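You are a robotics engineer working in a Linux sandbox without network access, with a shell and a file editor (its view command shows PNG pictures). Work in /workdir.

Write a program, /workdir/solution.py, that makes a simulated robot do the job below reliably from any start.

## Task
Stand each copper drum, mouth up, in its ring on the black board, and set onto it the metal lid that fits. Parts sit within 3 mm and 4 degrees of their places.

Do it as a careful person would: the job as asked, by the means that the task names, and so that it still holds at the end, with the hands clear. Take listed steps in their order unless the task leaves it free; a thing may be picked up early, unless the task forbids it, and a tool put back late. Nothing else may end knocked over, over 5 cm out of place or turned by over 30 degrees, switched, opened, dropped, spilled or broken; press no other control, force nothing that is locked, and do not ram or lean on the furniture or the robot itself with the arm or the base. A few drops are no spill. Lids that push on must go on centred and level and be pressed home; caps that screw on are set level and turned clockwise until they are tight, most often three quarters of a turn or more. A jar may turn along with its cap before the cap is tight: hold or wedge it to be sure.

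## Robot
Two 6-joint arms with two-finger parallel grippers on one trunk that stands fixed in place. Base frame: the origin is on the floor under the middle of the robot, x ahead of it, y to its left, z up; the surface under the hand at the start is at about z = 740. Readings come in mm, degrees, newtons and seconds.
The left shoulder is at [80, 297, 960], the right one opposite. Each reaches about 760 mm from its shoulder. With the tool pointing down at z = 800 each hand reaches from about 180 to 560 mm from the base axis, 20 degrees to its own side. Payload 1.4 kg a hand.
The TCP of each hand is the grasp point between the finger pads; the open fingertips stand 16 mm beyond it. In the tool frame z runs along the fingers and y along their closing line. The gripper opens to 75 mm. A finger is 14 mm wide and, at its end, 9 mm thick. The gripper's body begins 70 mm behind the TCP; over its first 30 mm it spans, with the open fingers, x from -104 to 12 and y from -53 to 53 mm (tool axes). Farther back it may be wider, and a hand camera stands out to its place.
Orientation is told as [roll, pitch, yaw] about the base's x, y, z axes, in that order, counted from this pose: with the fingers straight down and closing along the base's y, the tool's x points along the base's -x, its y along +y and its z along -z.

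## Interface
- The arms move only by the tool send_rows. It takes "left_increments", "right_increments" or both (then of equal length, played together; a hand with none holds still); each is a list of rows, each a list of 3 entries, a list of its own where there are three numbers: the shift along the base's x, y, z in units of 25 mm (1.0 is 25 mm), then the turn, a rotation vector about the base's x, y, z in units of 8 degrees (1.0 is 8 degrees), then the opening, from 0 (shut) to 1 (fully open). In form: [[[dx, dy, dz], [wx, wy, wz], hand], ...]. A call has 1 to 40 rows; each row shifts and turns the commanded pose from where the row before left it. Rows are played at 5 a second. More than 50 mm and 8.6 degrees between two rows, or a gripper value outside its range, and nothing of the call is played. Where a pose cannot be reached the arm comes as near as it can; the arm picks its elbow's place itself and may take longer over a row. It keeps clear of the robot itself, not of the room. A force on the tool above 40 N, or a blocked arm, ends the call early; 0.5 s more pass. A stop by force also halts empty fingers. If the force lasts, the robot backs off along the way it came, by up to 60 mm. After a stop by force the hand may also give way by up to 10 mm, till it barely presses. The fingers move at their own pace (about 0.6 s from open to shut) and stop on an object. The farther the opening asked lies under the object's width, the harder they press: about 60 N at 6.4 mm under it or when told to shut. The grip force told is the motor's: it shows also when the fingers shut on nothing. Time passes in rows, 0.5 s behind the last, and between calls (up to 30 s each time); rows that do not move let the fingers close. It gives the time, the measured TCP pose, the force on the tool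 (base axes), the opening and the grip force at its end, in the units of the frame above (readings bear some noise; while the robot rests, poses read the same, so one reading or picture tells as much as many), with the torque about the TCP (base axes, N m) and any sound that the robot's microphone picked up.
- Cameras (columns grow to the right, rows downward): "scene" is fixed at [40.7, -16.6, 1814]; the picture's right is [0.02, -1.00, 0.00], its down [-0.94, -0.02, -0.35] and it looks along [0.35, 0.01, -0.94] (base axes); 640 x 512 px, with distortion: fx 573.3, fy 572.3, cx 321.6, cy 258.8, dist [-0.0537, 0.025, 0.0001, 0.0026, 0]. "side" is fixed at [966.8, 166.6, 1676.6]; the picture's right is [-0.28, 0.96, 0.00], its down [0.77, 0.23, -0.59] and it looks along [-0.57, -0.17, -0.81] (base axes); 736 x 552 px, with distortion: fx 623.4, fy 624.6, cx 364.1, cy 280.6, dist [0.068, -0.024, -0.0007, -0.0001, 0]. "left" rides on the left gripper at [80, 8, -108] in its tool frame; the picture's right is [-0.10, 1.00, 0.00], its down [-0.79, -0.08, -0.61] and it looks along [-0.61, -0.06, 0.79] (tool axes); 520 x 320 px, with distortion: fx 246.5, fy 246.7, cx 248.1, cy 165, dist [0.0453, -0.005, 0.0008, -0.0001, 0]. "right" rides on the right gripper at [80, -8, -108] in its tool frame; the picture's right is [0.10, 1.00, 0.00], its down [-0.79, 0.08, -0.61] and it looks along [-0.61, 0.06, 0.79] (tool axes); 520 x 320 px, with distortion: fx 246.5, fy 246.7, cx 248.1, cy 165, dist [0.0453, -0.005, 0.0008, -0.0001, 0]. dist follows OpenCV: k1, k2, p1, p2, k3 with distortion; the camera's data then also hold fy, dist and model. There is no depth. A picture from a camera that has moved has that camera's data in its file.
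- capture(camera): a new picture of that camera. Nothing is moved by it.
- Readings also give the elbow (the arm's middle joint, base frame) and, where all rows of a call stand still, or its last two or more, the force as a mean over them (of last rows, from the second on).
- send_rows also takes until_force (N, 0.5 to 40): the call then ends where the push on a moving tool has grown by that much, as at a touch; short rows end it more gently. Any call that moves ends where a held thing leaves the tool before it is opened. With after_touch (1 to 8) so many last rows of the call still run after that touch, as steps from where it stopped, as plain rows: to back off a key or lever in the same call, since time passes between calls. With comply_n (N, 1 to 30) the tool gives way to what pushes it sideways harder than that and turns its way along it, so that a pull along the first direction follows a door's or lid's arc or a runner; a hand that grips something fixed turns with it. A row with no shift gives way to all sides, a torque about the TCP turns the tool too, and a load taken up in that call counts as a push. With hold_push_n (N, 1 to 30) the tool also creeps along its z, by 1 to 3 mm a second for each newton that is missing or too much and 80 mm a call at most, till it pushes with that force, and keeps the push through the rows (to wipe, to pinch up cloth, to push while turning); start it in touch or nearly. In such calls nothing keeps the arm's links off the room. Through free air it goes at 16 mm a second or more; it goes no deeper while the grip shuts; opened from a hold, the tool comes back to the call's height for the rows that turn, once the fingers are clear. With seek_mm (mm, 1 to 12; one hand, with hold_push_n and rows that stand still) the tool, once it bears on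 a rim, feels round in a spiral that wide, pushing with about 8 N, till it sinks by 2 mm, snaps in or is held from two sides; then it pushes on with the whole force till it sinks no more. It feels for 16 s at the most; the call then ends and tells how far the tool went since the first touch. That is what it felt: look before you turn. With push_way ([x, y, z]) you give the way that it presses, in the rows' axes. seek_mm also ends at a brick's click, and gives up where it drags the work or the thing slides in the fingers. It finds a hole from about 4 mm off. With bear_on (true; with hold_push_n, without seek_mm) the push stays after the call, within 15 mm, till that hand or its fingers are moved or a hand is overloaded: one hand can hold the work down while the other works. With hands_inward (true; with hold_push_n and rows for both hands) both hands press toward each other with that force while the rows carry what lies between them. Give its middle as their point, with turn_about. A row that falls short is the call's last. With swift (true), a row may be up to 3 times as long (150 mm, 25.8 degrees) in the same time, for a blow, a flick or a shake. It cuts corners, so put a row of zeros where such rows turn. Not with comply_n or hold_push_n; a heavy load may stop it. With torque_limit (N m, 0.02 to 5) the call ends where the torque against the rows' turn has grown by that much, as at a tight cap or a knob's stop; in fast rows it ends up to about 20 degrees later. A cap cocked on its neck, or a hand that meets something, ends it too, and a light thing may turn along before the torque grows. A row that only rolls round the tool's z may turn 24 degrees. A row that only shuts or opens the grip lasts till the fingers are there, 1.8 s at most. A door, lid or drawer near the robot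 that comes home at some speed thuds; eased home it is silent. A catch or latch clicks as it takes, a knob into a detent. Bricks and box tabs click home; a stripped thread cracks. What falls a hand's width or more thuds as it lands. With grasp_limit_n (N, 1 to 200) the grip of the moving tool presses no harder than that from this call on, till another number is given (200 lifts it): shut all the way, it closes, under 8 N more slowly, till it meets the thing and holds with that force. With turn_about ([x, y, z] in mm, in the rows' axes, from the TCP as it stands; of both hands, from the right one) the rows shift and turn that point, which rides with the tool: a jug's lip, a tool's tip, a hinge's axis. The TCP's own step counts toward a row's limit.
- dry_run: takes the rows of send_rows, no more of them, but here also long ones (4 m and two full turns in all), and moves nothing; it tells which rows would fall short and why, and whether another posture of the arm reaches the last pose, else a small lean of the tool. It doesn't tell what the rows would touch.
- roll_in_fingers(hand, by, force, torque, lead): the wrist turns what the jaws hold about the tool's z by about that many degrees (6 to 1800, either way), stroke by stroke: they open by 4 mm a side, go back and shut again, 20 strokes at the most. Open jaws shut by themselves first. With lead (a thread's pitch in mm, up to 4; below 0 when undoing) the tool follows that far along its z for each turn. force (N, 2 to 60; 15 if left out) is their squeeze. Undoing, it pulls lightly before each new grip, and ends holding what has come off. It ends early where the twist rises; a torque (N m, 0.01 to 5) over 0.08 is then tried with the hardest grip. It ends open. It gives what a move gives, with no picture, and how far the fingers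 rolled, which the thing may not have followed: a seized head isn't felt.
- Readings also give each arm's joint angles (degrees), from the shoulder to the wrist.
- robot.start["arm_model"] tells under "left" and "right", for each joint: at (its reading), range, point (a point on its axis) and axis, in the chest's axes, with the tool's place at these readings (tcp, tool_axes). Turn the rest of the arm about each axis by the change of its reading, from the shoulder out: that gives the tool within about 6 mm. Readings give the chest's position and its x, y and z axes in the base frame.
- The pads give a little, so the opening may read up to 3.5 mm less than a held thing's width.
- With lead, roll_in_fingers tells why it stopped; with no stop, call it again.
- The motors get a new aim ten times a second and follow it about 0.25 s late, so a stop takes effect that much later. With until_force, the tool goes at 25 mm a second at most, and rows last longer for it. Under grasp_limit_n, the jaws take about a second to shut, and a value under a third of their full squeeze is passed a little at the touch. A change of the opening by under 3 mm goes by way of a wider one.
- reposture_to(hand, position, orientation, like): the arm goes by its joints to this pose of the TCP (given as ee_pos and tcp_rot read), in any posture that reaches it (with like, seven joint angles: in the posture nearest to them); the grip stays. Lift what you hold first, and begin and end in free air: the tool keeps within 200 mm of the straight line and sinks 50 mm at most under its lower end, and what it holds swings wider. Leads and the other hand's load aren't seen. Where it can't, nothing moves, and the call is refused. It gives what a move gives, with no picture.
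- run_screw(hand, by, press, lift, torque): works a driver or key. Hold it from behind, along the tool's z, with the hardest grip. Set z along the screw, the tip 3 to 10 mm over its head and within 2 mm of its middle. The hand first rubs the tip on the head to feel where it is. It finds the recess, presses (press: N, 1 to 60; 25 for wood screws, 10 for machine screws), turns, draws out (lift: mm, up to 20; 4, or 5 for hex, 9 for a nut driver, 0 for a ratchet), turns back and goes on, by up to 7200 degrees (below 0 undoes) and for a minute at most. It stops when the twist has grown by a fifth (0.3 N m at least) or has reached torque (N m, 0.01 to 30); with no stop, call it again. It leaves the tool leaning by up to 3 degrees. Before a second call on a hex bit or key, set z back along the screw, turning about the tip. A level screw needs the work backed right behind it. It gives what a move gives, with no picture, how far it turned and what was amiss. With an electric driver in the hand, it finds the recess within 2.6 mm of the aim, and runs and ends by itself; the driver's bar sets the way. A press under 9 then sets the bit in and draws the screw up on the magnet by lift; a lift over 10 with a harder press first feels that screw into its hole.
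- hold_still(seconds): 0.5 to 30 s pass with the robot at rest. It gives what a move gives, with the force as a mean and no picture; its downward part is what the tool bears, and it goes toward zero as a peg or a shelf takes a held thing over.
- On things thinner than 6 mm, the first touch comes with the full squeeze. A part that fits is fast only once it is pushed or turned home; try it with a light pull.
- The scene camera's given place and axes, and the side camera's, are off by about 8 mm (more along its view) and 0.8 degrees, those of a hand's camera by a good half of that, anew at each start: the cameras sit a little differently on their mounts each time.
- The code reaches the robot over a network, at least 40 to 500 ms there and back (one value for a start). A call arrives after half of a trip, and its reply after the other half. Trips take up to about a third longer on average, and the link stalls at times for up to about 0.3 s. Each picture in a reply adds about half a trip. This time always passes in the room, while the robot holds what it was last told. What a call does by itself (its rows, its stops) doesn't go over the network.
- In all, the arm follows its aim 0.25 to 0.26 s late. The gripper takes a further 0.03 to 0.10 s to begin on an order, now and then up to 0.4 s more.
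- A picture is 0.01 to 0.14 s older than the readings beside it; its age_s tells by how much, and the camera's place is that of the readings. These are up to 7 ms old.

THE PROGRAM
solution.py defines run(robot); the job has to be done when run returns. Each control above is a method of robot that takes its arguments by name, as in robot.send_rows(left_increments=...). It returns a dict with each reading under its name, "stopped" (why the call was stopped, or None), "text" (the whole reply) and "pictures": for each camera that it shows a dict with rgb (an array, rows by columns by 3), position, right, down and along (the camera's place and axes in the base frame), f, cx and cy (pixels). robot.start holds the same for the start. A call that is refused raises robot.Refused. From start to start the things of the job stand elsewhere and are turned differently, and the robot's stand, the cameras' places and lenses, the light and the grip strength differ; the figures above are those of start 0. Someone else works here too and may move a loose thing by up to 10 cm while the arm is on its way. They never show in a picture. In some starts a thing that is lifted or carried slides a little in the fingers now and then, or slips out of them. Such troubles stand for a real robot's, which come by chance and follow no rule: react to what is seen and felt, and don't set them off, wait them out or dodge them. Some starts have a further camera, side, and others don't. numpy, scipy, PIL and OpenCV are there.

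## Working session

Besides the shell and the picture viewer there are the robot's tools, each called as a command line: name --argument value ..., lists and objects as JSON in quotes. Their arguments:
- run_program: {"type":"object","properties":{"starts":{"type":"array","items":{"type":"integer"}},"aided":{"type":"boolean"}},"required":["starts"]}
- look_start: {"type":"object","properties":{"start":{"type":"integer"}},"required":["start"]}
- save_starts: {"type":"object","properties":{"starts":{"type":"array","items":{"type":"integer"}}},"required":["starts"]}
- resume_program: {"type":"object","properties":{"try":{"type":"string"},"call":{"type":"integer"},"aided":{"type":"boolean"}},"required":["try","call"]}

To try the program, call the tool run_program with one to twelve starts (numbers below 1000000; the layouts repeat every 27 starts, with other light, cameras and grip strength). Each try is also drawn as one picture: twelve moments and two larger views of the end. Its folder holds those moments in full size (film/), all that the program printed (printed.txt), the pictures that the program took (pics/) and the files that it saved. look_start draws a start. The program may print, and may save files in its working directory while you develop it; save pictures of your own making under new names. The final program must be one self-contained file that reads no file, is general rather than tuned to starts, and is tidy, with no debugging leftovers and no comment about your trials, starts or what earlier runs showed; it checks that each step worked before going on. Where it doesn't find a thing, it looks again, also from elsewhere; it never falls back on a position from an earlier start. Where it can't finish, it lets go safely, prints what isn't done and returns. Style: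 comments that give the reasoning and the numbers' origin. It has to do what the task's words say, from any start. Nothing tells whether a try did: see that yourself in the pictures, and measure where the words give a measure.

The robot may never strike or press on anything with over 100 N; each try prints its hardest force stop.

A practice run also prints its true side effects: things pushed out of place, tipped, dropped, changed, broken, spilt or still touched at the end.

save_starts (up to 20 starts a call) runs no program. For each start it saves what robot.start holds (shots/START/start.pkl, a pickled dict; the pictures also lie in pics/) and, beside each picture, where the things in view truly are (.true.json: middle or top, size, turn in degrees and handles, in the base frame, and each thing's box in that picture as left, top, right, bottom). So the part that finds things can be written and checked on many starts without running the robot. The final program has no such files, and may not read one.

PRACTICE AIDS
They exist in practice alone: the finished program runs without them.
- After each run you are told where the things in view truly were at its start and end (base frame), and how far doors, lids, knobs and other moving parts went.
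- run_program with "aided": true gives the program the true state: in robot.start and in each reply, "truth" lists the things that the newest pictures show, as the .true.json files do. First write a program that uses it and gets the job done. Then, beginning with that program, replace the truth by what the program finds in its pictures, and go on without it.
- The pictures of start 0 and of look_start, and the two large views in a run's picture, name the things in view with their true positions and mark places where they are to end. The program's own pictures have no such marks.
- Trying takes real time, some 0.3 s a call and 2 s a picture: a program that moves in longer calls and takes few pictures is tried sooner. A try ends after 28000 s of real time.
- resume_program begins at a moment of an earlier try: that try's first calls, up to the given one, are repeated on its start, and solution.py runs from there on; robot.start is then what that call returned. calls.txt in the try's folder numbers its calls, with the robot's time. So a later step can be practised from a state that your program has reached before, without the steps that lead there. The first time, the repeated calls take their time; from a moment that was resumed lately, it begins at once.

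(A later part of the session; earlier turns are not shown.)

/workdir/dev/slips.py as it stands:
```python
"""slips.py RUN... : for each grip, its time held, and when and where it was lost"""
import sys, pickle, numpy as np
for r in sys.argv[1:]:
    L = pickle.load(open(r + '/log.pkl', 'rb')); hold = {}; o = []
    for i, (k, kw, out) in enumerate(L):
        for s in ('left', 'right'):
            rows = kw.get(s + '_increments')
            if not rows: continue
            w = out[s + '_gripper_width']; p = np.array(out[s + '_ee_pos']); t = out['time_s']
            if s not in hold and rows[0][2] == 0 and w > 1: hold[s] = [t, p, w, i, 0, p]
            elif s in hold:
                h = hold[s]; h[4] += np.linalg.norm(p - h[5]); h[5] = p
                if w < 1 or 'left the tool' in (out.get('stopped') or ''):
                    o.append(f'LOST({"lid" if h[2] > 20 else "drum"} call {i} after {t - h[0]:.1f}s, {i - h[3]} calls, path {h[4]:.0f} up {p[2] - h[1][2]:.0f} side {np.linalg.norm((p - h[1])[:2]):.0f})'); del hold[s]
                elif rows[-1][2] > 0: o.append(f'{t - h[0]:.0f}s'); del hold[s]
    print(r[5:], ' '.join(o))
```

run_program --starts '[9,10,11,12,13,14,15,16,17]'

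```text
start 9: the program ran to its end; ended at 459 s after 274 calls; force stops 0; side effects: none; picture: runs/012_start9/film.png
truly, at the start (base frame, mm): small sample drum middle [327.0, 102.0, 766.0], turned -20.0 degrees; small sample lid middle [529.0, -282.0, 764.0], turned -90.0 degrees; medium sample drum middle [557.0, 128.0, 770.0], turned 51.0 degrees; medium sample lid middle [464.0, -609.0, 764.0], turned 145.0 degrees; large sample drum middle [540.0, -140.0, 774.0], turned -90.0 degrees; large sample lid middle [589.0, -420.0, 764.0], turned -63.0 degrees
truly, at the end (base frame, mm): small sample drum middle [373.0, -72.0, 774.0], turned 10.0 degrees; small sample lid middle [373.0, -72.0, 817.0], turned -130.0 degrees; medium sample drum middle [373.0, -195.0, 778.0], turned -31.0 degrees; medium sample lid middle [372.0, -196.0, 825.0], turned -65.0 degrees; large sample drum middle [374.0, -334.0, 782.0], turned -69.0 degrees; large sample lid middle [373.0, -334.0, 833.0], turned -64.0 degrees
53 p 80]       mv r [ 526.4 -279.7  783.3] len 5.46 err [ 0.8  0.1 -1.  -0.  -0.2 -0.1] F [3.0, 0.1, 1.6]
[254 p 81]   see small lid 0.91 1.0 99 [-0.4  0.8 -0.8  0.   0.   0. ]
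[254 p 81]   miss [-0.2 -1.   0.1]
[255 p 81]   shut 30.6
[256 p 81]       mv r [ 527.1 -279.5  812.2] len 30.0 err [-1.   0.3 -1.8  0.   0.3  0. ] F [-1.1, -0.9, -3.1]
[257 p 82]   held 0.91 1.0 100 30.6 [ 0.7 -0.5  0.   0.1 -0.1  0. ] tcp in part [ 0.2 -0.1 40.9]
[258 p 82]       mv r [ 526.  -278.9  915.9] len 105.42 err [-1.8 -0.5  0.4 -0.1  0.2 -0.2] F [-2.7, -0.3, -3.5]
[259 p 82]       mv r [367.9 -70.  915.9] len 261.35 err [ 0.6  0.4  2.6  0.5 -0.3  0.3] F [5.4, 1.9, -0.7]
[260 p 82]       mv r [367.9 -70.  866.9] len 51.63 err [ 1.2  0.8  1.9  0.3 -0.3  0.2] F [1.1, -0.1, 1.0]
[261 p 83]   held 0.91 1.0 100 30.6 [-0.1 -0.1  0.1 -0.1  0.3  0. ] tcp in part [ 0.1 -0.1 40.8]
[261 p 83]   board 0.99 118 [-1.   2.8  0.5  0.6 -0.1 -0.2]
[261 p 83]   OFFSET [ 2.2 -0.9 33.4] 0.4 height 11.0 aim [0. 0.]
[262 p 83]       mv r [367.  -68.3 846.5] len 22.52 err [ 0.9  0.2  0.7  0.  -0.2  0. ] F [0.0, 0.0, 0.4]
[263 p 83]       mv r [367.  -68.3 846.5] len 1.21 err [ 0.   0.  -0.4 -0.  -0.1 -0. ] F [0.3, -0.3, 0.6]
[264 p 84]   held 0.91 1.0 100 30.6 [ 0.   0.   0.1 -0.  -0.2 -0. ] tcp in part [ 0.1 -0.1 40.7]
[264 p 84]   board 0.98 123 [-1.2  3.8 -0.2  1.  -0.2  0. ]
[264 p 84]   OFFSET [ 0.9 -0.5 10.8] 0.4 height 11.0 aim [0. 0.]
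[265 p 84]       mv r [366.1 -67.7 832.4] len 14.02 err [ 0.7  0.4  2.8 -0.2  0.1 -0. ] F [1.6, 0.5, 3.5]
[266 p 85]   held 0.91 1.0 100 30.6 [ 0.1 -0.  -0.  -0.  -0.1 -0. ] tcp in part [ 0.1 -0.1 40.8]
[266 p 85]   board 0.99 128 [-0.8  3.6 -0.6  1.1 -0.2  0. ]
[266 p 85]   OFFSET [ 0.1  0.7 -0.2] 0.4 height -3.2 aim [0. 0.]
[269 p 85]       mv r [366.4 -68.  875.6] len 40.0 err [-0.4 -0.4  0.7  0.2 -0.3 -0. ] F [-0.6, -0.8, -1.6]
[270 p 86]   board 0.98 129 [-1.2  2.8  1.   0.7 -0.3 -0.1]
[270 p 86]   INSPECT small lid 0.91 [ 0.2  0.5 -0.4] 0.4 at [367.7 -69.9 793. ]
[271 p 86]       mv r [365.8 -68.4 905. ] len 28.77 err [ 0.2 -0.1  0.9 -0.   0.1 -0. ] F [0.2, -0.3, -2.3]
[272 p 86]       mv r [ 137.2 -537.8 1000. ] len 530.56 err [-0.9  1.5  1.2 -0.4  0.4  0.4] F [1.8, -3.3, 2.5]
[274 p 87]   confirm small lid 0.94 [ 0.3 -0.6 -0.3 -0.1  0.   0. ]
[274 p 87]   confirm medium lid 0.92 [-0.  -0.6  0.3 -0.1 -0.1 -0. ]
[274 p 87]   confirm large lid 0.94 [-0.6 -0.2 -1.2  0.1  0.2  0. ]
All drums stand in their rings with their lids on.
cpu 69.38199748599999

start 10: the program ran to its end; ended at 615 s after 301 calls; force stops 0; side effects: none; picture: runs/012_start10/film.png
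truly, at the start (base frame, mm): small sample drum middle [412.0, 110.0, 766.0], turned 70.0 degrees; small sample lid middle [565.0, -318.0, 764.0], turned -90.0 degrees; medium sample drum middle [549.0, 51.0, 770.0], turned -51.0 degrees; medium sample lid middle [404.0, -633.0, 764.0], turned -57.0 degrees; large sample drum middle [604.0, -124.0, 774.0], turned -76.0 degrees; large sample lid middle [595.0, -515.0, 764.0], turned 147.0 degrees
truly, at the end (base frame, mm): small sample drum middle [408.0, -106.0, 774.0], turned -56.0 degrees; small sample lid middle [408.0, -106.0, 817.0], turned 30.0 degrees; medium sample drum middle [409.0, -230.0, 778.0], turned -140.0 degrees; medium sample lid middle [409.0, -230.0, 825.0], turned -77.0 degrees; large sample drum middle [408.0, -371.0, 782.0], turned -55.0 degrees; large sample lid middle [409.0, -370.0, 833.0], turned -104.0 degrees
80 p 85]   see small lid 0.93 1.0 124 [-0.2 -2.4  0.2  0.2 -0.  -0. ]
[280 p 85]   miss [  3.3  -1.2 -26.8]
[281 p 85]       mv r [ 565.8 -328.6  783.1] len 27.06 err [ 0.5 -0.   1.6 -0.2 -0.1  0.2] F [1.5, -0.3, 2.0]
[282 p 86]   see small lid 0.91 1.0 103 [-0.2 -0.9 -0.1  0.  -0.1 -0. ]
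[282 p 86]   miss [ 0.3  0.4 -1.7]
[283 p 86]   shut 30.7
[284 p 86]       mv r [ 565.4 -328.3  813.2] len 30.0 err [-0.8 -0.6 -0.5  0.   0.1  0. ] F [-2.0, 0.5, -3.3]
[285 p 87]   held 0.91 1.0 103 30.7 [ 0.4 -0.2  1.2 -0.1  0.1  0. ] tcp in part [-0.3 -0.1 41.5]
[286 p 87]       mv r [ 564.3 -329.6  916.5] len 103.54 err [-0.4  0.3  0.5 -0.   0.4  0. ] F [-1.6, 1.0, -4.1]
[287 p 87]       mv r [ 411.6 -110.9  916.5] len 266.31 err [ 2.4 -1.1  1.  -0.1 -0.8 -0.3] F [5.3, 2.5, -1.0]
[288 p 87]       mv r [ 411.6 -110.9  867.5] len 50.07 err [ 0.1 -1.1 -0.6 -0.  -0.2 -0. ] F [0.8, 0.5, 0.3]
[289 p 88]   held 0.91 1.0 103 30.7 [-0.1 -0.1  0.1  0.2  0.6  0. ] tcp in part [-0.7  0.2 41.4]
[289 p 88]   board 0.97 144 [2.5 2.3 0.9 0.4 0.2 0.1]
[289 p 88]   OFFSET [-2.4 -2.7 30.8] 0.3 height 11.0 aim [0. 0.]
[290 p 88]       mv r [ 413.9 -109.1  847.2] len 20.11 err [ 0.9 -0.2 -0.1 -0.  -0.1  0. ] F [-0.5, -0.4, 0.7]
[291 p 89]   held 0.91 1.0 103 30.7 [ 0.1  0.  -0.  -0.  -0.3 -0. ] tcp in part [-0.5  0.2 41.4]
[291 p 89]   board 0.97 143 [2.4 2.5 0.7 0.4 0.2 0.1]
[291 p 89]   OFFSET [ 0.8 -0.3 10.9] 0.4 height 11.0 aim [0. 0.]
[292 p 89]       mv r [ 413.9 -108.9  832.8] len 14.09 err [ 0.7  0.6  3.2  0.  -0.1 -0. ] F [3.7, 0.6, 3.4]
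[293 p 90]   held 0.91 1.0 103 30.7 [ 0.  -0.   0.   0.  -0.2 -0. ] tcp in part [-0.4  0.2 41.4]
[293 p 90]   board 0.97 148 [2.6 2.5 0.6 0.5 0.2 0. ]
[293 p 90]   OFFSET [0.5 0.7 0. ] 0.3 height -3.2 aim [0. 0.]
[296 p 90]       mv r [ 414.6 -109.1  876.5] len 40.0 err [-0.3 -0.1  0.8  0.1 -0.2  0.1] F [-5.9, -2.9, -3.3]
[297 p 91]   board 0.97 150 [ 2.5  1.5  1.7  0.4  0.2 -0.1]
[297 p 91]   INSPECT small lid 0.93 [ 0.4  0.6 -0.1] 0.1 at [ 411.9 -110.8  793. ]
[298 p 91]       mv r [ 414.5 -109.5  905. ] len 27.38 err [ 0.5  0.5  1.  -0.  -0.1  0. ] F [0.8, 0.4, -1.5]
[299 p 91]       mv r [ 137.2 -537.8 1000. ] len 519.48 err [-0.1 -0.6  0.8 -1.1  0.2  0. ] F [3.0, -4.0, 1.1]
[301 p 92]   confirm small lid 0.92 [-0.  -0.8  1.   0.1 -0.1 -0. ]
[301 p 92]   confirm medium lid 0.93 [ 0.2 -0.6  0.9  0.  -0.2 -0. ]
[301 p 92]   confirm large lid 0.94 [ 0.5 -0.  -0.8  0.1  0.   0. ]
All drums stand in their rings with their lids on.
cpu 81.305506386

start 11: the program ran to its end; ended at 539 s after 311 calls; force stops 0; side effects: none; picture: runs/012_start11/film.png
truly, at the start (base frame, mm): small sample drum middle [404.0, 150.0, 766.0], turned 132.0 degrees; small sample lid middle [526.0, -356.0, 764.0], turned -108.0 degrees; medium sample drum middle [626.0, 58.0, 770.0], turned 102.0 degrees; medium sample lid middle [395.0, -592.0, 764.0], turned -126.0 degrees; large sample drum middle [534.0, -131.0, 774.0], turned -91.0 degrees; large sample lid middle [610.0, -516.0, 764.0], turned 69.0 degrees
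truly, at the end (base frame, mm): small sample drum middle [374.0, -71.0, 774.0], turned 138.0 degrees; small sample lid middle [374.0, -72.0, 817.0], turned -68.0 degrees; medium sample drum middle [373.0, -196.0, 778.0], turned 90.0 degrees; medium sample lid middle [372.0, -195.0, 825.0], turned -76.0 degrees; large sample drum middle [373.0, -334.0, 782.0], turned -80.0 degrees; large sample lid middle [374.0, -334.0, 833.0], turned 89.0 degrees
[290 p 88]       mv r [ 512.3 -364.   781.1] len 3.36 err [-0.3  0.  -2.3  0.1  0.3 -0.1] F [8.6, -1.0, -1.5]
[291 p 88]       mv r [ 512.3 -364.   781.1] len 2.31 err [ 0.2 -0.2 -0.4  0.1  0.1  0.2] F [6.5, -2.1, -0.7]
[292 p 89]   see small lid 0.91 1.0 99 [-0.6 -1.4 -0.1 -0.1 -0.1 -0. ]
[292 p 89]   miss [-0.1  1.3  0.3]
[293 p 89]   shut 30.6
[294 p 89]       mv r [ 511.7 -364.9  812.7] len 30.0 err [ 1.1 -0.   0.9 -0.1 -0.3  0. ] F [0.4, -0.6, -3.7]
[295 p 90]   held 0.91 1.0 102 30.6 [ 1.   1.6 -0.9  0.7 -0.3  0. ] tcp in part [-0.1 -0.1 41.6]
[296 p 90]       mv r [ 512.5 -365.   916.6] len 102.84 err [-0.2  0.6  1.9  0.  -0.2 -0. ] F [0.0, 0.4, -3.5]
[297 p 90]       mv r [363.3 -73.9 916.6] len 326.52 err [ 0.3 -0.6 -0.7 -0.2 -0.1 -0.1] F [5.9, 3.4, 0.5]
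[298 p 90]       mv r [363.3 -73.9 867.6] len 48.27 err [ 0.1  1.1  2.   0.1 -0.2  0. ] F [0.7, 0.6, 1.5]
[299 p 91]   held 0.91 1.0 102 30.6 [ 0.   0.  -0.   0.   0.1  0. ] tcp in part [-0.2 -0.  41.6]
[299 p 91]   board 0.99 144 [-1.1  3.1 -0.4  0.2 -0.  -0.1]
[299 p 91]   OFFSET [ 1.3 -1.5 34.9] 0.2 height 11.0 aim [0. 0.]
[300 p 91]       mv r [362.4 -71.3 845.6] len 24.01 err [-0.5 -0.   0.2  0.  -0.3 -0. ] F [-0.8, 0.1, -0.5]
[301 p 92]   held 0.91 1.0 102 30.6 [ 0.   0.   0.  -0.1 -0.1 -0. ] tcp in part [-0.1 -0.1 41.6]
[301 p 92]   board 0.98 136 [-1.2  3.  -0.5  0.3 -0.2 -0. ]
[301 p 92]   OFFSET [ 0.4  0.2 11.2] 0.3 height 11.0 aim [0. 0.]
[302 p 92]       mv r [361.8 -71.5 831.5] len 14.35 err [ 0.9 -0.5  2.6 -0.1 -0.2 -0.2] F [1.1, -0.3, 2.2]
[303 p 93]   held 0.91 1.0 102 30.6 [ 0.1  0.  -0.   0.  -0.2 -0. ] tcp in part [-0.1 -0.1 41.6]
[303 p 93]   board 0.98 138 [-0.5  2.1 -1.2  0.4 -0.2 -0.1]
[303 p 93]   OFFSET [ 0.5  0.5 -0.2] 0.4 height -3.2 aim [0. 0.]
[306 p 93]       mv r [361.9 -71.4 875.3] len 40.0 err [ 0.5 -0.3  0.8 -0.   0.  -0. ] F [0.1, -0.7, -1.9]
[307 p 94]   board 0.99 147 [-0.5  1.8  0.5  0.2 -0.2 -0.2]
[307 p 94]   INSPECT small lid 0.93 [ 0.6 -1.  -0.2] 0.2 at [363.3 -73.8 793. ]
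[308 p 94]       mv r [362.6 -71.7 905. ] len 29.0 err [-0.5 -0.2  0.1 -0.1  0.1 -0. ] F [-0.2, -0.3, -2.2]
[309 p 94]       mv r [ 137.1 -537.7 1000. ] len 525.93 err [ 0.4  1.9  2.2 -0.3 -0.3  0. ] F [0.5, 1.7, -0.7]
[311 p 95]   confirm small lid 0.92 [-0.2 -0.9  1.5  0.2 -0.2 -0. ]
[311 p 95]   confirm medium lid 0.94 [ 0.3 -0.3  0.4  0.1 -0.2 -0. ]
[311 p 95]   confirm large lid 0.94 [ 0.3  0.1  0.5  0.2  0.  -0. ]
All drums stand in their rings with their lids on.
cpu 93.451777483

start 12: the program ran to its end; ended at 395 s after 222 calls; force stops 0; side effects: none; picture: runs/012_start12/film.png
truly, at the start (base frame, mm): small sample drum middle [355.0, 95.0, 766.0], turned 156.0 degrees; small sample lid middle [505.0, -283.0, 764.0], turned -88.0 degrees; medium sample drum middle [488.0, 180.0, 770.0], turned -133.0 degrees; medium sample lid middle [328.0, -515.0, 764.0], turned -17.0 degrees; large sample drum middle [505.0, -105.0, 774.0], turned -90.0 degrees; large sample lid middle [568.0, -478.0, 764.0], turned -41.0 degrees
truly, at the end (base frame, mm): small sample drum middle [338.0, -37.0, 774.0], turned -171.0 degrees; small sample lid middle [337.0, -37.0, 817.0], turned -77.0 degrees; medium sample drum middle [338.0, -160.0, 778.0], turned -74.0 degrees; medium sample lid middle [338.0, -159.0, 825.0], turned 32.0 degrees; large sample drum middle [338.0, -299.0, 782.0], turned -28.0 degrees; large sample lid middle [339.0, -299.0, 833.0], turned 79.0 degrees
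01 p 67]   see small lid 0.93 1.0 126 [-0.5  1.4  0.5 -0.1  0.  -0. ]
[201 p 67]   miss [ -1.2  -1.2 -26.6]
[202 p 67]       mv r [ 504.3 -277.8  782.3] len 26.64 err [ 0.6 -0.6  0.6 -0.2 -0.2  0. ] F [-1.4, 0.2, 1.2]
[203 p 68]   see small lid 0.91 1.0 102 [ 0.5  0.6 -0.1 -0.1 -0.2  0. ]
[203 p 68]   miss [-0.3 -1.5 -0.9]
[204 p 68]   shut 30.4
[205 p 68]       mv r [ 504.8 -278.   812.7] len 30.0 err [-2.3 -0.2 -3.4  0.   0.4  0. ] F [-0.3, 0.1, -3.6]
[206 p 69]   held 0.91 1.0 105 30.3 [ 0.  -1.6 -0.  -0.1 -0.1  0. ] tcp in part [ 0.3  0.  42. ]
[207 p 69]       mv r [ 502.6 -278.5  886. ] len 76.27 err [ 0.5  0.7  0.5 -0.  -0.3  0. ] F [-7.3, -0.8, -1.9]
[208 p 69]       mv r [333.3 -35.1 886. ] len 296.18 err [ 0.4  1.6  0.7  0.3  0.1 -0.4] F [5.9, 2.6, -1.7]
[209 p 69]       mv r [333.3 -35.1 868. ] len 18.75 err [-0.   1.  -0.4 -0.   0.1  0.1] F [0.7, -0.6, 0.0]
[210 p 70]   held 0.91 1.0 104 30.3 [-0.1 -0.1  0.1 -0.1  0.3  0. ] tcp in part [ 0.2  0.1 41.8]
[210 p 70]   board 0.99 137 [-0.4  2.7  2.3  0.4  0.   0.1]
[210 p 70]   OFFSET [ 0.3 -1.5 30. ] 0.7 height 11.0 aim [0. 0.]
[211 p 70]       mv r [332.7 -33.1 849. ] len 19.02 err [ 0.1  0.8 -0.   0.   0.1  0. ] F [0.8, -0.2, 0.7]
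[212 p 71]   held 0.91 1.0 104 30.3 [ 0.1  0.  -0.  -0.  -0.3 -0. ] tcp in part [ 0.3 -0.  41.8]
[212 p 71]   board 0.97 140 [-0.9  3.4  2.   0.6  0.1  0. ]
[212 p 71]   OFFSET [ 0.5  0.  11.1] 0.3 height 11.0 aim [0. 0.]
[213 p 71]       mv r [332.5 -32.6 834.9] len 14.31 err [ 0.6 -0.   2.5 -0.2 -0.3 -0.1] F [1.7, 1.4, 2.1]
[214 p 72]   held 0.91 1.0 104 30.3 [ 0.1  0.   0.  -0.  -0.2 -0. ] tcp in part [ 0.4 -0.1 41.8]
[214 p 72]   board 0.98 142 [-0.5  2.9  1.8  0.6  0.1 -0.1]
[214 p 72]   OFFSET [ 0.2  0.1 -0.2] 0.6 height -3.2 aim [0. 0.]
[217 p 72]       mv r [332.6 -33.2 878. ] len 40.0 err [ 0.3  0.   0.4 -0.   0.1  0. ] F [-0.2, -0.9, -3.0]
[218 p 73]   board 0.98 148 [-0.7  2.4  2.7  0.4  0.  -0.1]
[218 p 73]   INSPECT small lid 0.91 [ 0.1  0.1 -0.5] 0.4 at [333.  -35.1 793. ]
[219 p 73]       mv r [332.9 -33.4 905. ] len 26.33 err [-0.5 -0.2  0.7  0.   0.   0.1] F [0.3, -1.0, -1.6]
[220 p 73]       mv r [ 137.1 -537.9 1000. ] len 548.93 err [-1.4  3.  -0.   0.2  0.8  0.1] F [1.8, -2.6, 0.2]
[222 p 74]   confirm small lid 0.9 [-0.3 -1.7  2.3  0.4 -0.  -0. ]
[222 p 74]   confirm medium lid 0.92 [ 0.1 -0.9  1.9  0.2 -0.1 -0. ]
[222 p 74]   confirm large lid 0.93 [ 0.6  0.1  0.3  0.1  0.  -0. ]
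All drums stand in their rings with their lids on.
cpu 50.153452901

start 13: the program ran to its end; ended at 837 s after 459 calls; force stops 0; side effects: none; picture: runs/012_start13/film.png
truly, at the start (base frame, mm): small sample drum middle [306.0, 109.0, 766.0], turned 28.0 degrees; small sample lid middle [455.0, -294.0, 764.0], turned -95.0 degrees; medium sample drum middle [500.0, 35.0, 770.0], turned -125.0 degrees; medium sample lid middle [288.0, -589.0, 764.0], turned 49.0 degrees; large sample drum middle [470.0, -140.0, 774.0], turned -90.0 degrees; large sample lid middle [534.0, -451.0, 764.0], turned 27.0 degrees
truly, at the end (base frame, mm): small sample drum middle [302.0, -73.0, 774.0], turned 42.0 degrees; small sample lid middle [301.0, -73.0, 817.0], turned -84.0 degrees; medium sample drum middle [302.0, -195.0, 778.0], turned -35.0 degrees; medium sample lid middle [302.0, -196.0, 825.0], turned 110.0 degrees; large sample drum middle [302.0, -334.0, 782.0], turned 127.0 degrees; large sample lid middle [303.0, -335.0, 833.0], turned -53.0 degrees
2 40.6]
[440 p154]   board 0.99 147 [-2.   2.7  1.5  0.5  0.3  0.1]
[440 p154]   OFFSET [ 1.1 -1.4 28.2] 0.4 height 11.0 aim [0. 0.]
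[441 p154]       mv r [290.  -68.2 847.1] len 17.28 err [ 1.   0.5 -0.9 -0.  -0.1  0.1] F [0.6, -0.5, 1.0]
[442 p154]       mv r [290.  -68.2 847.1] len 1.46 err [-0.2  1.5  0.2  0.2 -0.1 -0.2] F [5.3, 1.8, -1.8]
[443 p154]       mv r [290.  -68.2 847.1] len 1.54 err [-0.3 -0.7 -0.2 -0.2 -0.  -0.1] F [2.6, 2.8, 0.1]
[444 p155]   held 0.91 0.99 109 30.6 [ 0.1  0.   0.   0.2 -0.7 -0. ] tcp in part [-0.1  0.2 40.5]
[444 p155]   board 1.0 149 [-1.4  1.7  1.5  0.5  0.3  0.1]
[444 p155]   OFFSET [-1.3 -0.1 10.6] 0.7 height 11.0 aim [0. 0.]
[445 p155]       mv r [291.2 -69.  847. ] len 1.83 err [-0.8  0.5  0.2  0.1 -0.2  0.2] F [-4.9, -3.2, -0.6]
[446 p156]   held 0.92 1.0 109 30.6 [-0.  -0.  -0.1 -0.1  0.2  0. ] tcp in part [-0.2  0.1 40.6]
[446 p156]   board 0.98 149 [-1.2  1.5  1.4  0.6  0.3 -0.1]
[446 p156]   OFFSET [-1.3  0.9 10.8] 0.2 height 11.0 aim [0. 0.]
[447 p156]       mv r [291.7 -69.5 847.3] len 1.68 err [-0.1  1.5 -0.  -0.1 -0.1  0.1] F [-3.0, -1.6, -0.6]
[448 p156]       mv r [291.7 -69.5 847.3] len 1.46 err [-0.8  0.2  0.3 -0.2  0.2  0.1] F [1.9, 2.2, -1.3]
[449 p157]   held 0.92 1.0 109 30.6 [-0.   0.  -0.   0.1  0.1  0. ] tcp in part [-0.2  0.2 40.6]
[449 p157]   board 1.0 147 [-1.   1.2  1.8  0.5  0.2 -0.2]
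[449 p157]   OFFSET [-1.2  0.2 10.7] 0.4 height 11.0 aim [0. 0.]
[450 p157]       mv r [291.8 -69.6 833. ] len 14.36 err [-0.1 -0.5  2.8 -0.1  0.3 -0. ] F [2.4, 3.1, 4.6]
[451 p158]   held 0.91 0.99 109 30.6 [ 0.5  0.1  0.  -0.  -0.6 -0. ] tcp in part [-0.3  0.1 40.6]
[451 p158]   board 0.97 149 [-0.1  1.3  1.1  0.5  0.1 -0.2]
[451 p158]   OFFSET [-0.8 -0.9 -0.2] 0.2 height -3.6 aim [0. 0.]
[454 p158]       mv r [297.3 -69.4 875.7] len 40.0 err [ 0.3 -0.9  0.7 -0.2  0.3 -0.1] F [-0.5, 0.1, -2.8]
[455 p159]   board 0.97 159 [-0.7  0.7  1.9  0.5  0.2 -0.2]
[455 p159]   INSPECT small lid 0.92 [-0.8 -1.  -0.2] 0.1 at [292.3 -70.  793. ]
[456 p159]       mv r [297.2 -70.3 905. ] len 28.76 err [-0.4 -1.7 -0.3  0.  -0.  -0.1] F [-1.2, -0.2, -2.6]
[457 p159]       mv r [ 137.1 -537.9 1000. ] len 501.6 err [0.2 2.1 0.5 0.2 0.1 0.3] F [2.1, -3.9, 1.8]
[459 p160]   confirm small lid 0.93 [-0.1 -0.8  1.1  0.3  0.  -0. ]
[459 p160]   confirm medium lid 0.94 [ 0.1 -0.4  0.7  0.2 -0.1 -0. ]
[459 p160]   confirm large lid 0.93 [ 0.2  0.  -0.5  0.2  0.3  0. ]
All drums stand in their rings with their lids on.
cpu 123.32199556

start 14: the program ran to its end; ended at 598 s after 300 calls; force stops 0; side effects: none; picture: runs/012_start14/film.png
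truly, at the start (base frame, mm): small sample drum middle [439.0, 122.0, 766.0], turned 37.0 degrees; small sample lid middle [530.0, -334.0, 764.0], turned -75.0 degrees; medium sample drum middle [624.0, 39.0, 770.0], turned -113.0 degrees; medium sample lid middle [466.0, -592.0, 764.0], turned -38.0 degrees; large sample drum middle [540.0, -140.0, 774.0], turned -90.0 degrees; large sample lid middle [636.0, -506.0, 764.0], turned -129.0 degrees
truly, at the end (base frame, mm): small sample drum middle [373.0, -72.0, 774.0], turned 44.0 degrees; small sample lid middle [372.0, -71.0, 817.0], turned 15.0 degrees; medium sample drum middle [372.0, -195.0, 778.0], turned -108.0 degrees; medium sample lid middle [373.0, -195.0, 825.0], turned 112.0 degrees; large sample drum middle [371.0, -335.0, 782.0], turned -50.0 degrees; large sample lid middle [372.0, -334.0, 833.0], turned 163.0 degrees
 F [-0.2, 0.2, 2.1]
[279 p 87]       mv r [ 542.3 -325.8  784.2] len 2.1 err [-0.6  0.9 -1.9  0.1  0.1 -0.1] F [6.7, -0.2, -1.4]
[280 p 87]       mv r [ 542.3 -325.8  784.2] len 2.21 err [-0.2 -0.   0.8  0.   0.1  0.1] F [3.5, -0.1, -1.4]
[281 p 88]   see small lid 0.91 1.0 102 [ 0.6 -0.3  0.3 -0.1 -0.2  0. ]
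[281 p 88]   miss [-0.3 -1.2 -0.4]
[282 p 88]   shut 30.8
[283 p 88]       mv r [ 542.3 -325.7  815.2] len 30.0 err [-1.  -0.6 -2.8 -0.1  0.3 -0. ] F [0.2, 0.7, -3.0]
[284 p 89]   held 0.91 1.0 104 30.5 [-0.7 -0.1 -0.1  0.   0.3 -0. ] tcp in part [ 0.3 -0.7 41.4]
[285 p 89]       mv r [ 540.9 -327.2  916.4] len 104.14 err [-0.5  0.4 -0.8 -0.   0.5 -0.1] F [-0.8, 0.3, -2.3]
[286 p 89]       mv r [377.8 -64.8 916.4] len 308.36 err [ 2.3  1.4  2.6  0.4 -0.5  0.1] F [6.0, 3.7, 0.0]
[287 p 89]       mv r [377.8 -64.8 867.4] len 51.64 err [ 0.3  0.1 -1.2  0.1 -0.1  0.1] F [3.7, 3.3, 1.0]
[288 p 90]   held 0.91 1.0 104 30.5 [-0.1 -0.1  0.   0.2  0.4  0. ] tcp in part [ 0.1 -0.4 41.4]
[288 p 90]   board 1.0 149 [2.2 2.2 1.9 0.4 0.3 0.1]
[288 p 90]   OFFSET [-2.8 -1.4 28.4] 0.2 height 11.0 aim [0. 0.]
[289 p 90]       mv r [380.1 -63.1 848.2] len 17.66 err [-0.3  0.2  0.1 -0.   0.1  0. ] F [0.1, 0.3, 1.0]
[290 p 91]   held 0.91 1.0 104 30.5 [ 0.1 -0.  -0.  -0.1 -0.3 -0. ] tcp in part [ 0.3 -0.5 41.4]
[290 p 91]   board 0.99 151 [2.2 2.  2.  0.4 0.2 0.1]
[290 p 91]   OFFSET [-0.3  0.3 10.9] 0.3 height 11.0 aim [0. 0.]
[291 p 91]       mv r [380.1 -63.2 834. ] len 14.1 err [ 0.3 -0.7  3.6  0.2 -0.2 -0.1] F [0.0, 1.0, 2.5]
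[292 p 92]   held 0.91 1.0 104 30.5 [-0.  -0.  -0.  -0.  -0.1 -0. ] tcp in part [ 0.4 -0.5 41.4]
[292 p 92]   board 1.0 153 [ 2.7  1.   1.5  0.5  0.3 -0.1]
[292 p 92]   OFFSET [-0.6  0.5  0.3] 0.4 height -3.2 aim [0. 0.]
[295 p 92]       mv r [380.4 -64.1 877.9] len 40.0 err [-0.9 -0.6 -0.7 -0.   0.1  0. ] F [0.1, 0.2, -2.8]
[296 p 93]   board 0.98 155 [ 2.1  0.8  2.2  0.4  0.3 -0.2]
[296 p 93]   INSPECT small lid 0.93 [-0.7  0.4  0.1] 0.1 at [377.4 -64.1 793. ]
[297 p 93]       mv r [379.5 -64.7 905. ] len 27.9 err [-0.7 -0.8  0.3 -0.  -0.  -0. ] F [-0.8, 0.0, -2.4]
[298 p 93]       mv r [ 137.2 -537.9 1000. ] len 539.0 err [ 0.8 -0.5  1.9 -0.8  0.2  0.2] F [2.2, -4.5, 1.8]
[300 p 94]   confirm small lid 0.94 [-0.3 -0.1 -0.1  0.1 -0.1  0. ]
[300 p 94]   confirm medium lid 0.94 [-0.6  0.1  0.5 -0.  -0.1 -0. ]
[300 p 94]   confirm large lid 0.94 [-0.5  0.3  0.3 -0.1  0.  -0. ]
All drums stand in their rings with their lids on.
cpu 111.680569544

start 15: the program ran to its end; ended at 504 s after 260 calls; force stops 0; side effects: none; picture: runs/012_start15/film.png
truly, at the start (base frame, mm): small sample drum middle [304.0, 78.0, 766.0], turned -75.0 degrees; small sample lid middle [529.0, -282.0, 764.0], turned -90.0 degrees; medium sample drum middle [525.0, 120.0, 770.0], turned -85.0 degrees; medium sample lid middle [320.0, -500.0, 764.0], turned 27.0 degrees; large sample drum middle [540.0, -140.0, 774.0], turned -90.0 degrees; large sample lid middle [578.0, -396.0, 764.0], turned -120.0 degrees
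truly, at the end (base frame, mm): small sample drum middle [374.0, -72.0, 774.0], turned -122.0 degrees; small sample lid middle [374.0, -72.0, 817.0], turned 10.0 degrees; medium sample drum middle [373.0, -196.0, 778.0], turned 154.0 degrees; medium sample lid middle [373.0, -197.0, 825.0], turned 77.0 degrees; large sample drum middle [373.0, -334.0, 782.0], turned -59.0 degrees; large sample lid middle [374.0, -335.0, 833.0], turned 149.0 degrees
0.3] F [-0.5, 0.2, 0.2]
[241 p 78]   held 0.91 1.0 103 30.8 [-0.   0.  -0.1  0.2  0.6  0. ] tcp in part [ 1.5 -0.5 39.6]
[241 p 78]   board 0.98 129 [ 1.2  0.8  2.5  0.4 -0.1 -0.3]
[241 p 78]   OFFSET [-1.6 -0.8 27.4] 0.7 height 11.0 aim [0. 0.]
[242 p 78]       mv r [378.8 -68.5 846.9] len 16.45 err [-1.5 -0.3 -3.4 -0.2  0.2  0.1] F [-2.8, -2.2, 0.1]
[243 p 78]       mv r [378.8 -68.5 846.9] len 3.76 err [ 0.  -1.3 -1.  -0.3 -0.  -0.1] F [0.3, -0.1, -4.2]
[244 p 78]       mv r [378.8 -68.5 846.9] len 1.67 err [ 0.2  1.3  2.   0.1 -0.1  0.3] F [0.1, -1.2, -3.5]
[245 p 78]       mv r [378.8 -68.5 846.9] len 2.4 err [ 0.8  0.5  2.1  0.4 -0.4 -0.2] F [1.1, 0.2, -1.7]
[246 p 79]   held 0.91 1.0 103 30.8 [ 0.  0. -0. -0.  0.  0.] tcp in part [ 1.4 -0.5 39.7]
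[246 p 79]   board 0.98 132 [ 1.   2.   2.7  0.6 -0.1 -0.3]
[246 p 79]   OFFSET [ 1.3 -0.2 12.5] 0.4 height 11.0 aim [0. 0.]
[247 p 79]       mv r [378.5 -67.7 847.6] len 1.91 err [ 0.9  1.2  1.   0.2 -0.5  0.1] F [-4.5, -3.3, -1.1]
[248 p 79]       mv r [378.5 -67.7 847.6] len 1.75 err [ 1.   0.3 -0.7  0.  -0.1  0.1] F [-1.4, 0.1, -0.3]
[249 p 79]       mv r [378.5 -67.7 847.6] len 1.27 err [ 0.  -0.2  0.5  0.   0.1  0. ] F [3.9, 2.6, -2.1]
[250 p 80]   held 0.91 1.0 103 30.8 [ 0.   0.  -0.   0.  -0.2 -0. ] tcp in part [ 1.6 -0.5 39.7]
[250 p 80]   board 0.98 135 [ 0.9  2.   2.8  0.6 -0.2 -0.2]
[250 p 80]   OFFSET [ 0.4 -0.3 11.4] 0.1 height 11.0 aim [0. 0.]
[251 p 80]       mv r [378.3 -67.6 833.3] len 14.8 err [ 1.3  0.4  3.   0.1 -0.2 -0.1] F [0.3, -0.2, 1.2]
[252 p 81]   held 0.91 1.0 103 30.8 [ 0.1  0.  -0.   0.  -0.2 -0. ] tcp in part [ 1.6 -0.5 39.7]
[252 p 81]   board 0.99 133 [ 0.7  2.2  2.1  0.6 -0.1 -0.2]
[252 p 81]   OFFSET [ 1.3  0.4 -0. ] 0.4 height -3.4 aim [0. 0.]
[255 p 81]       mv r [379.  -67.7 876.6] len 40.0 err [-0.5 -0.6  0.2 -0.1  0.2  0. ] F [-1.0, -0.4, -1.6]
[256 p 82]   board 0.99 137 [ 0.9  1.9  2.7  0.5 -0.1 -0.2]
[256 p 82]   INSPECT small lid 0.93 [ 1.1  0.2 -0. ] 0.2 at [375.6 -68.4 793. ]
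[257 p 82]       mv r [378.6 -68.2 905. ] len 28.27 err [-0.7 -0.6  0.2 -0.1  0.1  0. ] F [-1.9, -0.7, -2.4]
[258 p 82]       mv r [ 137.2 -537.8 1000. ] len 535.58 err [-0.  -0.8  1.9 -1.   0.2  0.4] F [1.6, -3.2, 1.4]
[260 p 83]   confirm small lid 0.93 [ 0.1 -0.5  0.5 -0.2 -0.1 -0. ]
[260 p 83]   confirm medium lid 0.94 [-0.  -0.1  0.6  0.  -0.  -0. ]
[260 p 83]   confirm large lid 0.94 [ 0.1  0.2  0.2  0.2  0.1 -0. ]
All drums stand in their rings with their lids on.
cpu 63.70198152

start 16: the program ran to its end; ended at 390 s after 209 calls; force stops 0; side effects: none; picture: runs/012_start16/film.png
truly, at the start (base frame, mm): small sample drum middle [369.0, 102.0, 766.0], turned -100.0 degrees; small sample lid middle [459.0, -282.0, 764.0], turned -90.0 degrees; medium sample drum middle [520.0, 52.0, 770.0], turned 130.0 degrees; medium sample lid middle [308.0, -591.0, 764.0], turned -144.0 degrees; large sample drum middle [469.0, -133.0, 774.0], turned -90.0 degrees; large sample lid middle [487.0, -412.0, 764.0], turned -76.0 degrees
truly, at the end (base frame, mm): small sample drum middle [302.0, -71.0, 774.0], turned -76.0 degrees; small sample lid middle [301.0, -71.0, 817.0], turned -80.0 degrees; medium sample drum middle [302.0, -195.0, 778.0], turned 114.0 degrees; medium sample lid middle [303.0, -195.0, 825.0], turned -84.0 degrees; large sample drum middle [303.0, -334.0, 782.0], turned -95.0 degrees; large sample lid middle [302.0, -334.0, 833.0], turned -66.0 degrees
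[188 p 65]       mv r [ 463.3 -287.6  782.1] len 28.91 err [-0.3  0.6  1.4 -0.2  0.1 -0.2] F [-0.2, -0.5, 1.9]
[189 p 66]   see small lid 0.91 1.0 103 [ 0.1  0.4  0.1 -0.   0.1 -0. ]
[189 p 66]   miss [ 0.6  0.5 -1.3]
[190 p 66]   shut 30.9
[191 p 66]       mv r [ 462.1 -286.9  812. ] len 30.0 err [ 0.8 -0.2 -1.9 -0.1  0.   0. ] F [-0.1, -1.0, -3.1]
[192 p 67]   held 0.91 1.0 104 30.9 [ 0.8  0.9  1.2  0.2 -0.  -0. ] tcp in part [-1.4 -0.2 41.1]
[193 p 67]       mv r [ 462.9 -287.   885.1] len 74.86 err [ 0.5 -0.3 -1.4  0.   0.  -0. ] F [-6.5, -1.0, -2.8]
[194 p 67]       mv r [307.3 -75.3 885.1] len 263.21 err [ 1.   1.8  0.9  0.6 -0.2  0.1] F [4.1, 3.3, -0.4]
[195 p 67]       mv r [307.3 -75.3 867.1] len 19.02 err [ 1.   0.7 -0.2  0.1 -0.1  0.1] F [0.2, 0.0, 0.1]
[196 p 68]   held 0.91 1.0 104 30.9 [-0.1 -0.   0.3  0.1  0.4  0. ] tcp in part [-1.6 -0.1 40.8]
[196 p 68]   board 0.97 151 [ 0.5  3.6  1.3  0.2  0.2 -0.2]
[196 p 68]   OFFSET [-0.4 -2.  31.3] 0.1 height 11.0 aim [0. 0.]
[197 p 68]       mv r [308.4 -72.  846.6] len 20.44 err [ 0.6 -0.5 -0.8 -0.2 -0.  -0.1] F [0.9, -1.1, 0.6]
[198 p 68]       mv r [308.4 -72.  846.6] len 1.12 err [ 0.1  0.  -0.5 -0.1 -0.   0. ] F [4.1, 1.1, -1.6]
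[199 p 69]   held 0.91 1.0 104 30.9 [ 0.   0.   0.  -0.2 -0.2 -0. ] tcp in part [-1.6 -0.2 40.8]
[199 p 69]   board 0.97 148 [ 0.2  4.4  1.3  0.4  0.1 -0. ]
[199 p 69]   OFFSET [ 0.7 -0.1 10.1] 0.4 height 11.0 aim [0. 0.]
[200 p 69]       mv r [307.7 -71.6 832.7] len 13.32 err [ 0.1 -0.6  2.9 -0.2 -0.  -0.1] F [0.4, -0.1, 3.2]
[201 p 70]   held 0.91 1.0 104 30.9 [ 0.   0.   0.1  0.  -0.4 -0. ] tcp in part [-1.3 -0.3 40.7]
[201 p 70]   board 0.97 151 [ 0.6  4.2  0.7  0.4  0.1 -0.1]
[201 p 70]   OFFSET [-0.5 -0.3  0.4] 0.4 height -3.2 aim [0. 0.]
[204 p 70]       mv r [307.  -72.3 876. ] len 40.0 err [ 0.4 -0.7  1.5 -0.  -0.   0.1] F [0.1, -0.4, -2.1]
[205 p 71]   board 0.97 156 [ 0.6  3.6  1.3  0.4  0.1 -0. ]
[205 p 71]   INSPECT small lid 0.91 [-0.6 -0.3  0.2] 0.0 at [308.7 -74.8 793. ]
[206 p 71]       mv r [307.3 -72.8 905. ] len 27.56 err [-0.4 -0.9 -0.  -0.   0.   0. ] F [0.1, -1.3, -2.3]
[207 p 71]       mv r [ 137.1 -537.8 1000. ] len 503.24 err [-0.7  4.4 -1.3  0.5  0.3  0.1] F [1.9, -1.3, 0.2]
[209 p 72]   confirm small lid 0.93 [ 0.   0.2 -0.2 -0.1 -0.1  0. ]
[209 p 72]   confirm medium lid 0.93 [ 0.2  0.5  0.5 -0.2 -0.1 -0. ]
[209 p 72]   confirm large lid 0.94 [ 0.4  0.1 -0.7 -0.3  0.   0. ]
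All drums stand in their rings with their lids on.
cpu 46.418682043

start 17: the program ran to its end; ended at 713 s after 332 calls; force stops 0; side effects: none; picture: runs/012_start17/film.png
truly, at the start (base frame, mm): small sample drum middle [361.0, 68.0, 766.0], turned 175.0 degrees; small sample lid middle [599.0, -349.0, 764.0], turned -76.0 degrees; medium sample drum middle [515.0, 113.0, 770.0], turned -49.0 degrees; medium sample lid middle [464.0, -573.0, 764.0], turned 9.0 degrees; large sample drum middle [589.0, -106.0, 774.0], turned -117.0 degrees; large sample lid middle [666.0, -520.0, 764.0], turned -45.0 degrees
truly, at the end (base frame, mm): small sample drum middle [408.0, -106.0, 774.0], turned 107.0 degrees; small sample lid middle [407.0, -105.0, 817.0], turned -76.0 degrees; medium sample drum middle [407.0, -232.0, 778.0], turned -124.0 degrees; medium sample lid middle [408.0, -231.0, 825.0], turned 139.0 degrees; large sample drum middle [409.0, -369.0, 782.0], turned -96.0 degrees; large sample lid middle [408.0, -369.0, 833.0], turned -145.0 degrees
 93]   see small lid 0.91 1.0 104 [-0.3  0.4  0.1 -0.   0.2 -0. ]
[311 p 93]   miss [ 0.2  0.3 -0.7]
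[312 p 93]   shut 30.9
[313 p 93]       mv r [ 609.2 -334.5  815.4] len 30.0 err [-3.2  0.6 -4.2  0.1  1.1 -0. ] F [-1.1, -1.1, -4.3]
[314 p 94]   held 0.92 1.0 113 30.6 [ 0.6  0.5  0.   0.1 -0.2  0. ] tcp in part [-1.  -0.1 41.5]
[315 p 94]       mv r [ 606.1 -334.   885.5] len 74.37 err [-2.  -0.1  2.  -0.1  0.2 -0. ] F [9.1, -1.6, -0.9]
[316 p 94]       mv r [408.5 -99.3 885.5] len 305.64 err [-0.7 -0.6  0.5  0.3  0.1 -0.1] F [5.5, 2.0, -0.4]
[317 p 94]       mv r [408.5 -99.3 867.5] len 18.51 err [-2.7 -1.5 -3.9 -0.1  0.8 -0.1] F [-1.0, -1.0, -0.8]
[318 p 95]   held 0.91 0.99 113 30.6 [-0.2 -0.2 -0.3 -0.5  0.6  0. ] tcp in part [-1.3 -0.2 41.8]
[318 p 95]   board 0.99 112 [ 0.2  1.9  1.2  0.5  0.2 -0.1]
[318 p 95]   OFFSET [-4.2 -2.9 26.7] 1.7 height 11.0 aim [0. 0.]
[319 p 95]       mv r [409.1 -98.5 848.2] len 16.14 err [-2.3 -0.6 -0.6  0.1  0.7  0.1] F [0.4, 0.6, 0.9]
[320 p 95]       mv r [409.1 -98.5 848.2] len 2.43 err [-2.7 -0.7 -2.9 -0.2  0.6 -0.2] F [-0.9, -1.2, 0.0]
[321 p 95]       mv r [409.1 -98.5 848.2] len 4.01 err [-0.3 -0.4 -0.6  0.1 -0.1  0.1] F [1.0, 1.2, -2.1]
[322 p 96]   held 0.9 0.98 113 30.6 [ 0.2  0.1  0.2  0.2 -0.5 -0. ] tcp in part [-1.1 -0.2 41.6]
[322 p 96]   board 0.98 106 [ 1.1  1.3  1.   0.8 -0.  -0. ]
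[322 p 96]   OFFSET [-0.6  0.8 10.2] 0.4 height 11.0 aim [0. 0.]
[323 p 96]       mv r [409.6 -99.4 834.1] len 13.49 err [-0.9  1.1  3.   0.1 -0.2 -0. ] F [-2.4, -1.1, 3.9]
[324 p 97]   held 0.89 0.97 113 30.6 [-0.2 -0.1 -0.   0.1  0.2  0. ] tcp in part [-1.1 -0.1 41.6]
[324 p 97]   board 0.96 114 [ 0.3  1.1  1.   0.6  0.1 -0.2]
[324 p 97]   OFFSET [-0.5  1.2 -0. ] 0.4 height -3.2 aim [0. 0.]
[327 p 97]       mv r [ 394.9 -101.2  874.9] len 40.0 err [-0.1 -1.8 -0.1  0.2 -0.1  0.2] F [0.8, -1.1, -3.3]
[328 p 98]   board 0.98 105 [ 0.1  2.1  1.   0.6  0.1 -0.1]
[328 p 98]   INSPECT small lid 0.9 [-0.3  1.  -0.2] 0.8 at [409.5 -99.  793. ]
[329 p 98]       mv r [ 394.9 -102.9  905. ] len 30.15 err [-1.  -0.3 -1.1 -0.   0.   0. ] F [0.4, -0.8, -3.7]
[330 p 98]       mv r [ 137.3 -537.8 1000. ] len 513.76 err [ 1.3 -0.1  1.  -0.3 -0.   0.3] F [1.3, 0.0, -2.1]
[332 p 99]   confirm small lid 0.93 [ 0.3 -1.2  0.9  0.3 -0.1 -0. ]
[332 p 99]   confirm medium lid 0.94 [ 0.8 -0.5  0.9  0.2  0.  -0. ]
[332 p 99]   confirm large lid 0.94 [ 1.1  0.1 -1.1  0.1  0.2  0. ]
All drums stand in their rings with their lids on.
cpu 100.941898995
```

```bash
cd /workdir && cp -r src src_v3 && for r in runs/012_*; do echo "== $r"; grep -E "did not work|STOPPED|found|Traceback" $r/printed.txt | awk 'NR>6' | grep -v STOPPED | cut -c1-130; done; python3 dev/slips.py runs/012_* 2>&1 | cut -c1-200
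```

```text
== runs/012_start10
A step did not work: the medium drum is not where it was seen.
[103 p 32]   found medium drum 0.89 [499.1  82.2 740. ] 0.0
== runs/012_start11
A step did not work: the small drum is not where it was seen.
[ 40 p 15]   found small drum 0.88 [388.6 194.3 740. ] 0.0
A step did not work: the medium drum stands where this grasp does not fit.
A step did not work: the medium drum stands where this grasp does not fit.
== runs/012_start12
A step did not work: the large drum is not where it was seen.
[100 p 36]   found large drum 0.91 [ 559.3 -109.6  740. ] 0.0
== runs/012_start13
A step did not work: the large drum does not go home.
A step did not work: the large drum does not go home.
A step did not work: the large drum does not go home.
A step did not work: the right arm stopped in row 10 (right hand): the held thing left the tool; the commanded pose is now the mea
[329 p117]   found large drum 0.94 [ 356.  -469.3  740. ] 0.0
== runs/012_start14
A step did not work: the medium drum is not where it was seen.
[ 68 p 25]   found medium drum 0.9 [617.6  -1.9 740. ] 0.0
A step did not work: the medium drum stands where this grasp does not fit.
A step did not work: the large lid is not where it was seen.
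[185 p 59]   found large lid 0.84 [ 655.4 -490.6  740. ] 0.0
== runs/012_start15
A step did not work: the right arm stopped in row 6 (right hand): the held thing left the tool; the commanded pose is now the meas
[108 p 34]   found medium drum 0.9 [421.3  50.4 740. ] 0.0
A step did not work: the large lid stands where this grasp does not fit.
[201 p 64]   found small lid 0.94 [ 552.1 -214.6  740. ] 0.0
== runs/012_start16
== runs/012_start17
A step did not work: the large drum is not where it was seen.
[126 p 41]   found large drum 0.91 [ 629.6 -149.2  740. ] 0.0
A step did not work: the large lid stands where this grasp does not fit.
A step did not work: the small lid stands where this grasp does not fit.
== runs/012_start9
A step did not work: the medium drum stands where this grasp does not fit.
A step did not work: the large lid is not to be seen in the hand.
[179 p 58]   found large lid 0.94 [ 587.9 -419.4  740. ] 0.0
012_start10 28s 24s 18s 24s 30s 15s 20s 28s 23s
012_start11 16s 20s 20s 35s 15s 20s 26s 17s
012_start12 19s 28s 26s 23s 25s 17s
012_start13 23s 30s 91s 104s 102s LOST(drum call 323 after 8.1s, 4 calls, path 261 up 98 side 166) 41s 27s 22s 28s
012_start14 21s 19s 24s 24s 16s 24s 26s 19s
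012_start15 21s 20s LOST(drum call 102 after 5.8s, 3 calls, path 84 up 84 side 4) 21s 24s 27s 19s 31s
012_start16 19s 26s 33s 20s 28s 20s
012_start17 18s 21s 32s 22s 32s 27s 39s 31s 23s
012_start9 18s 19s 19s 28s LOST(lid call 170 after 1.8s, 1 calls, path 38 up 38 side 4) 24s 20s 17s
```

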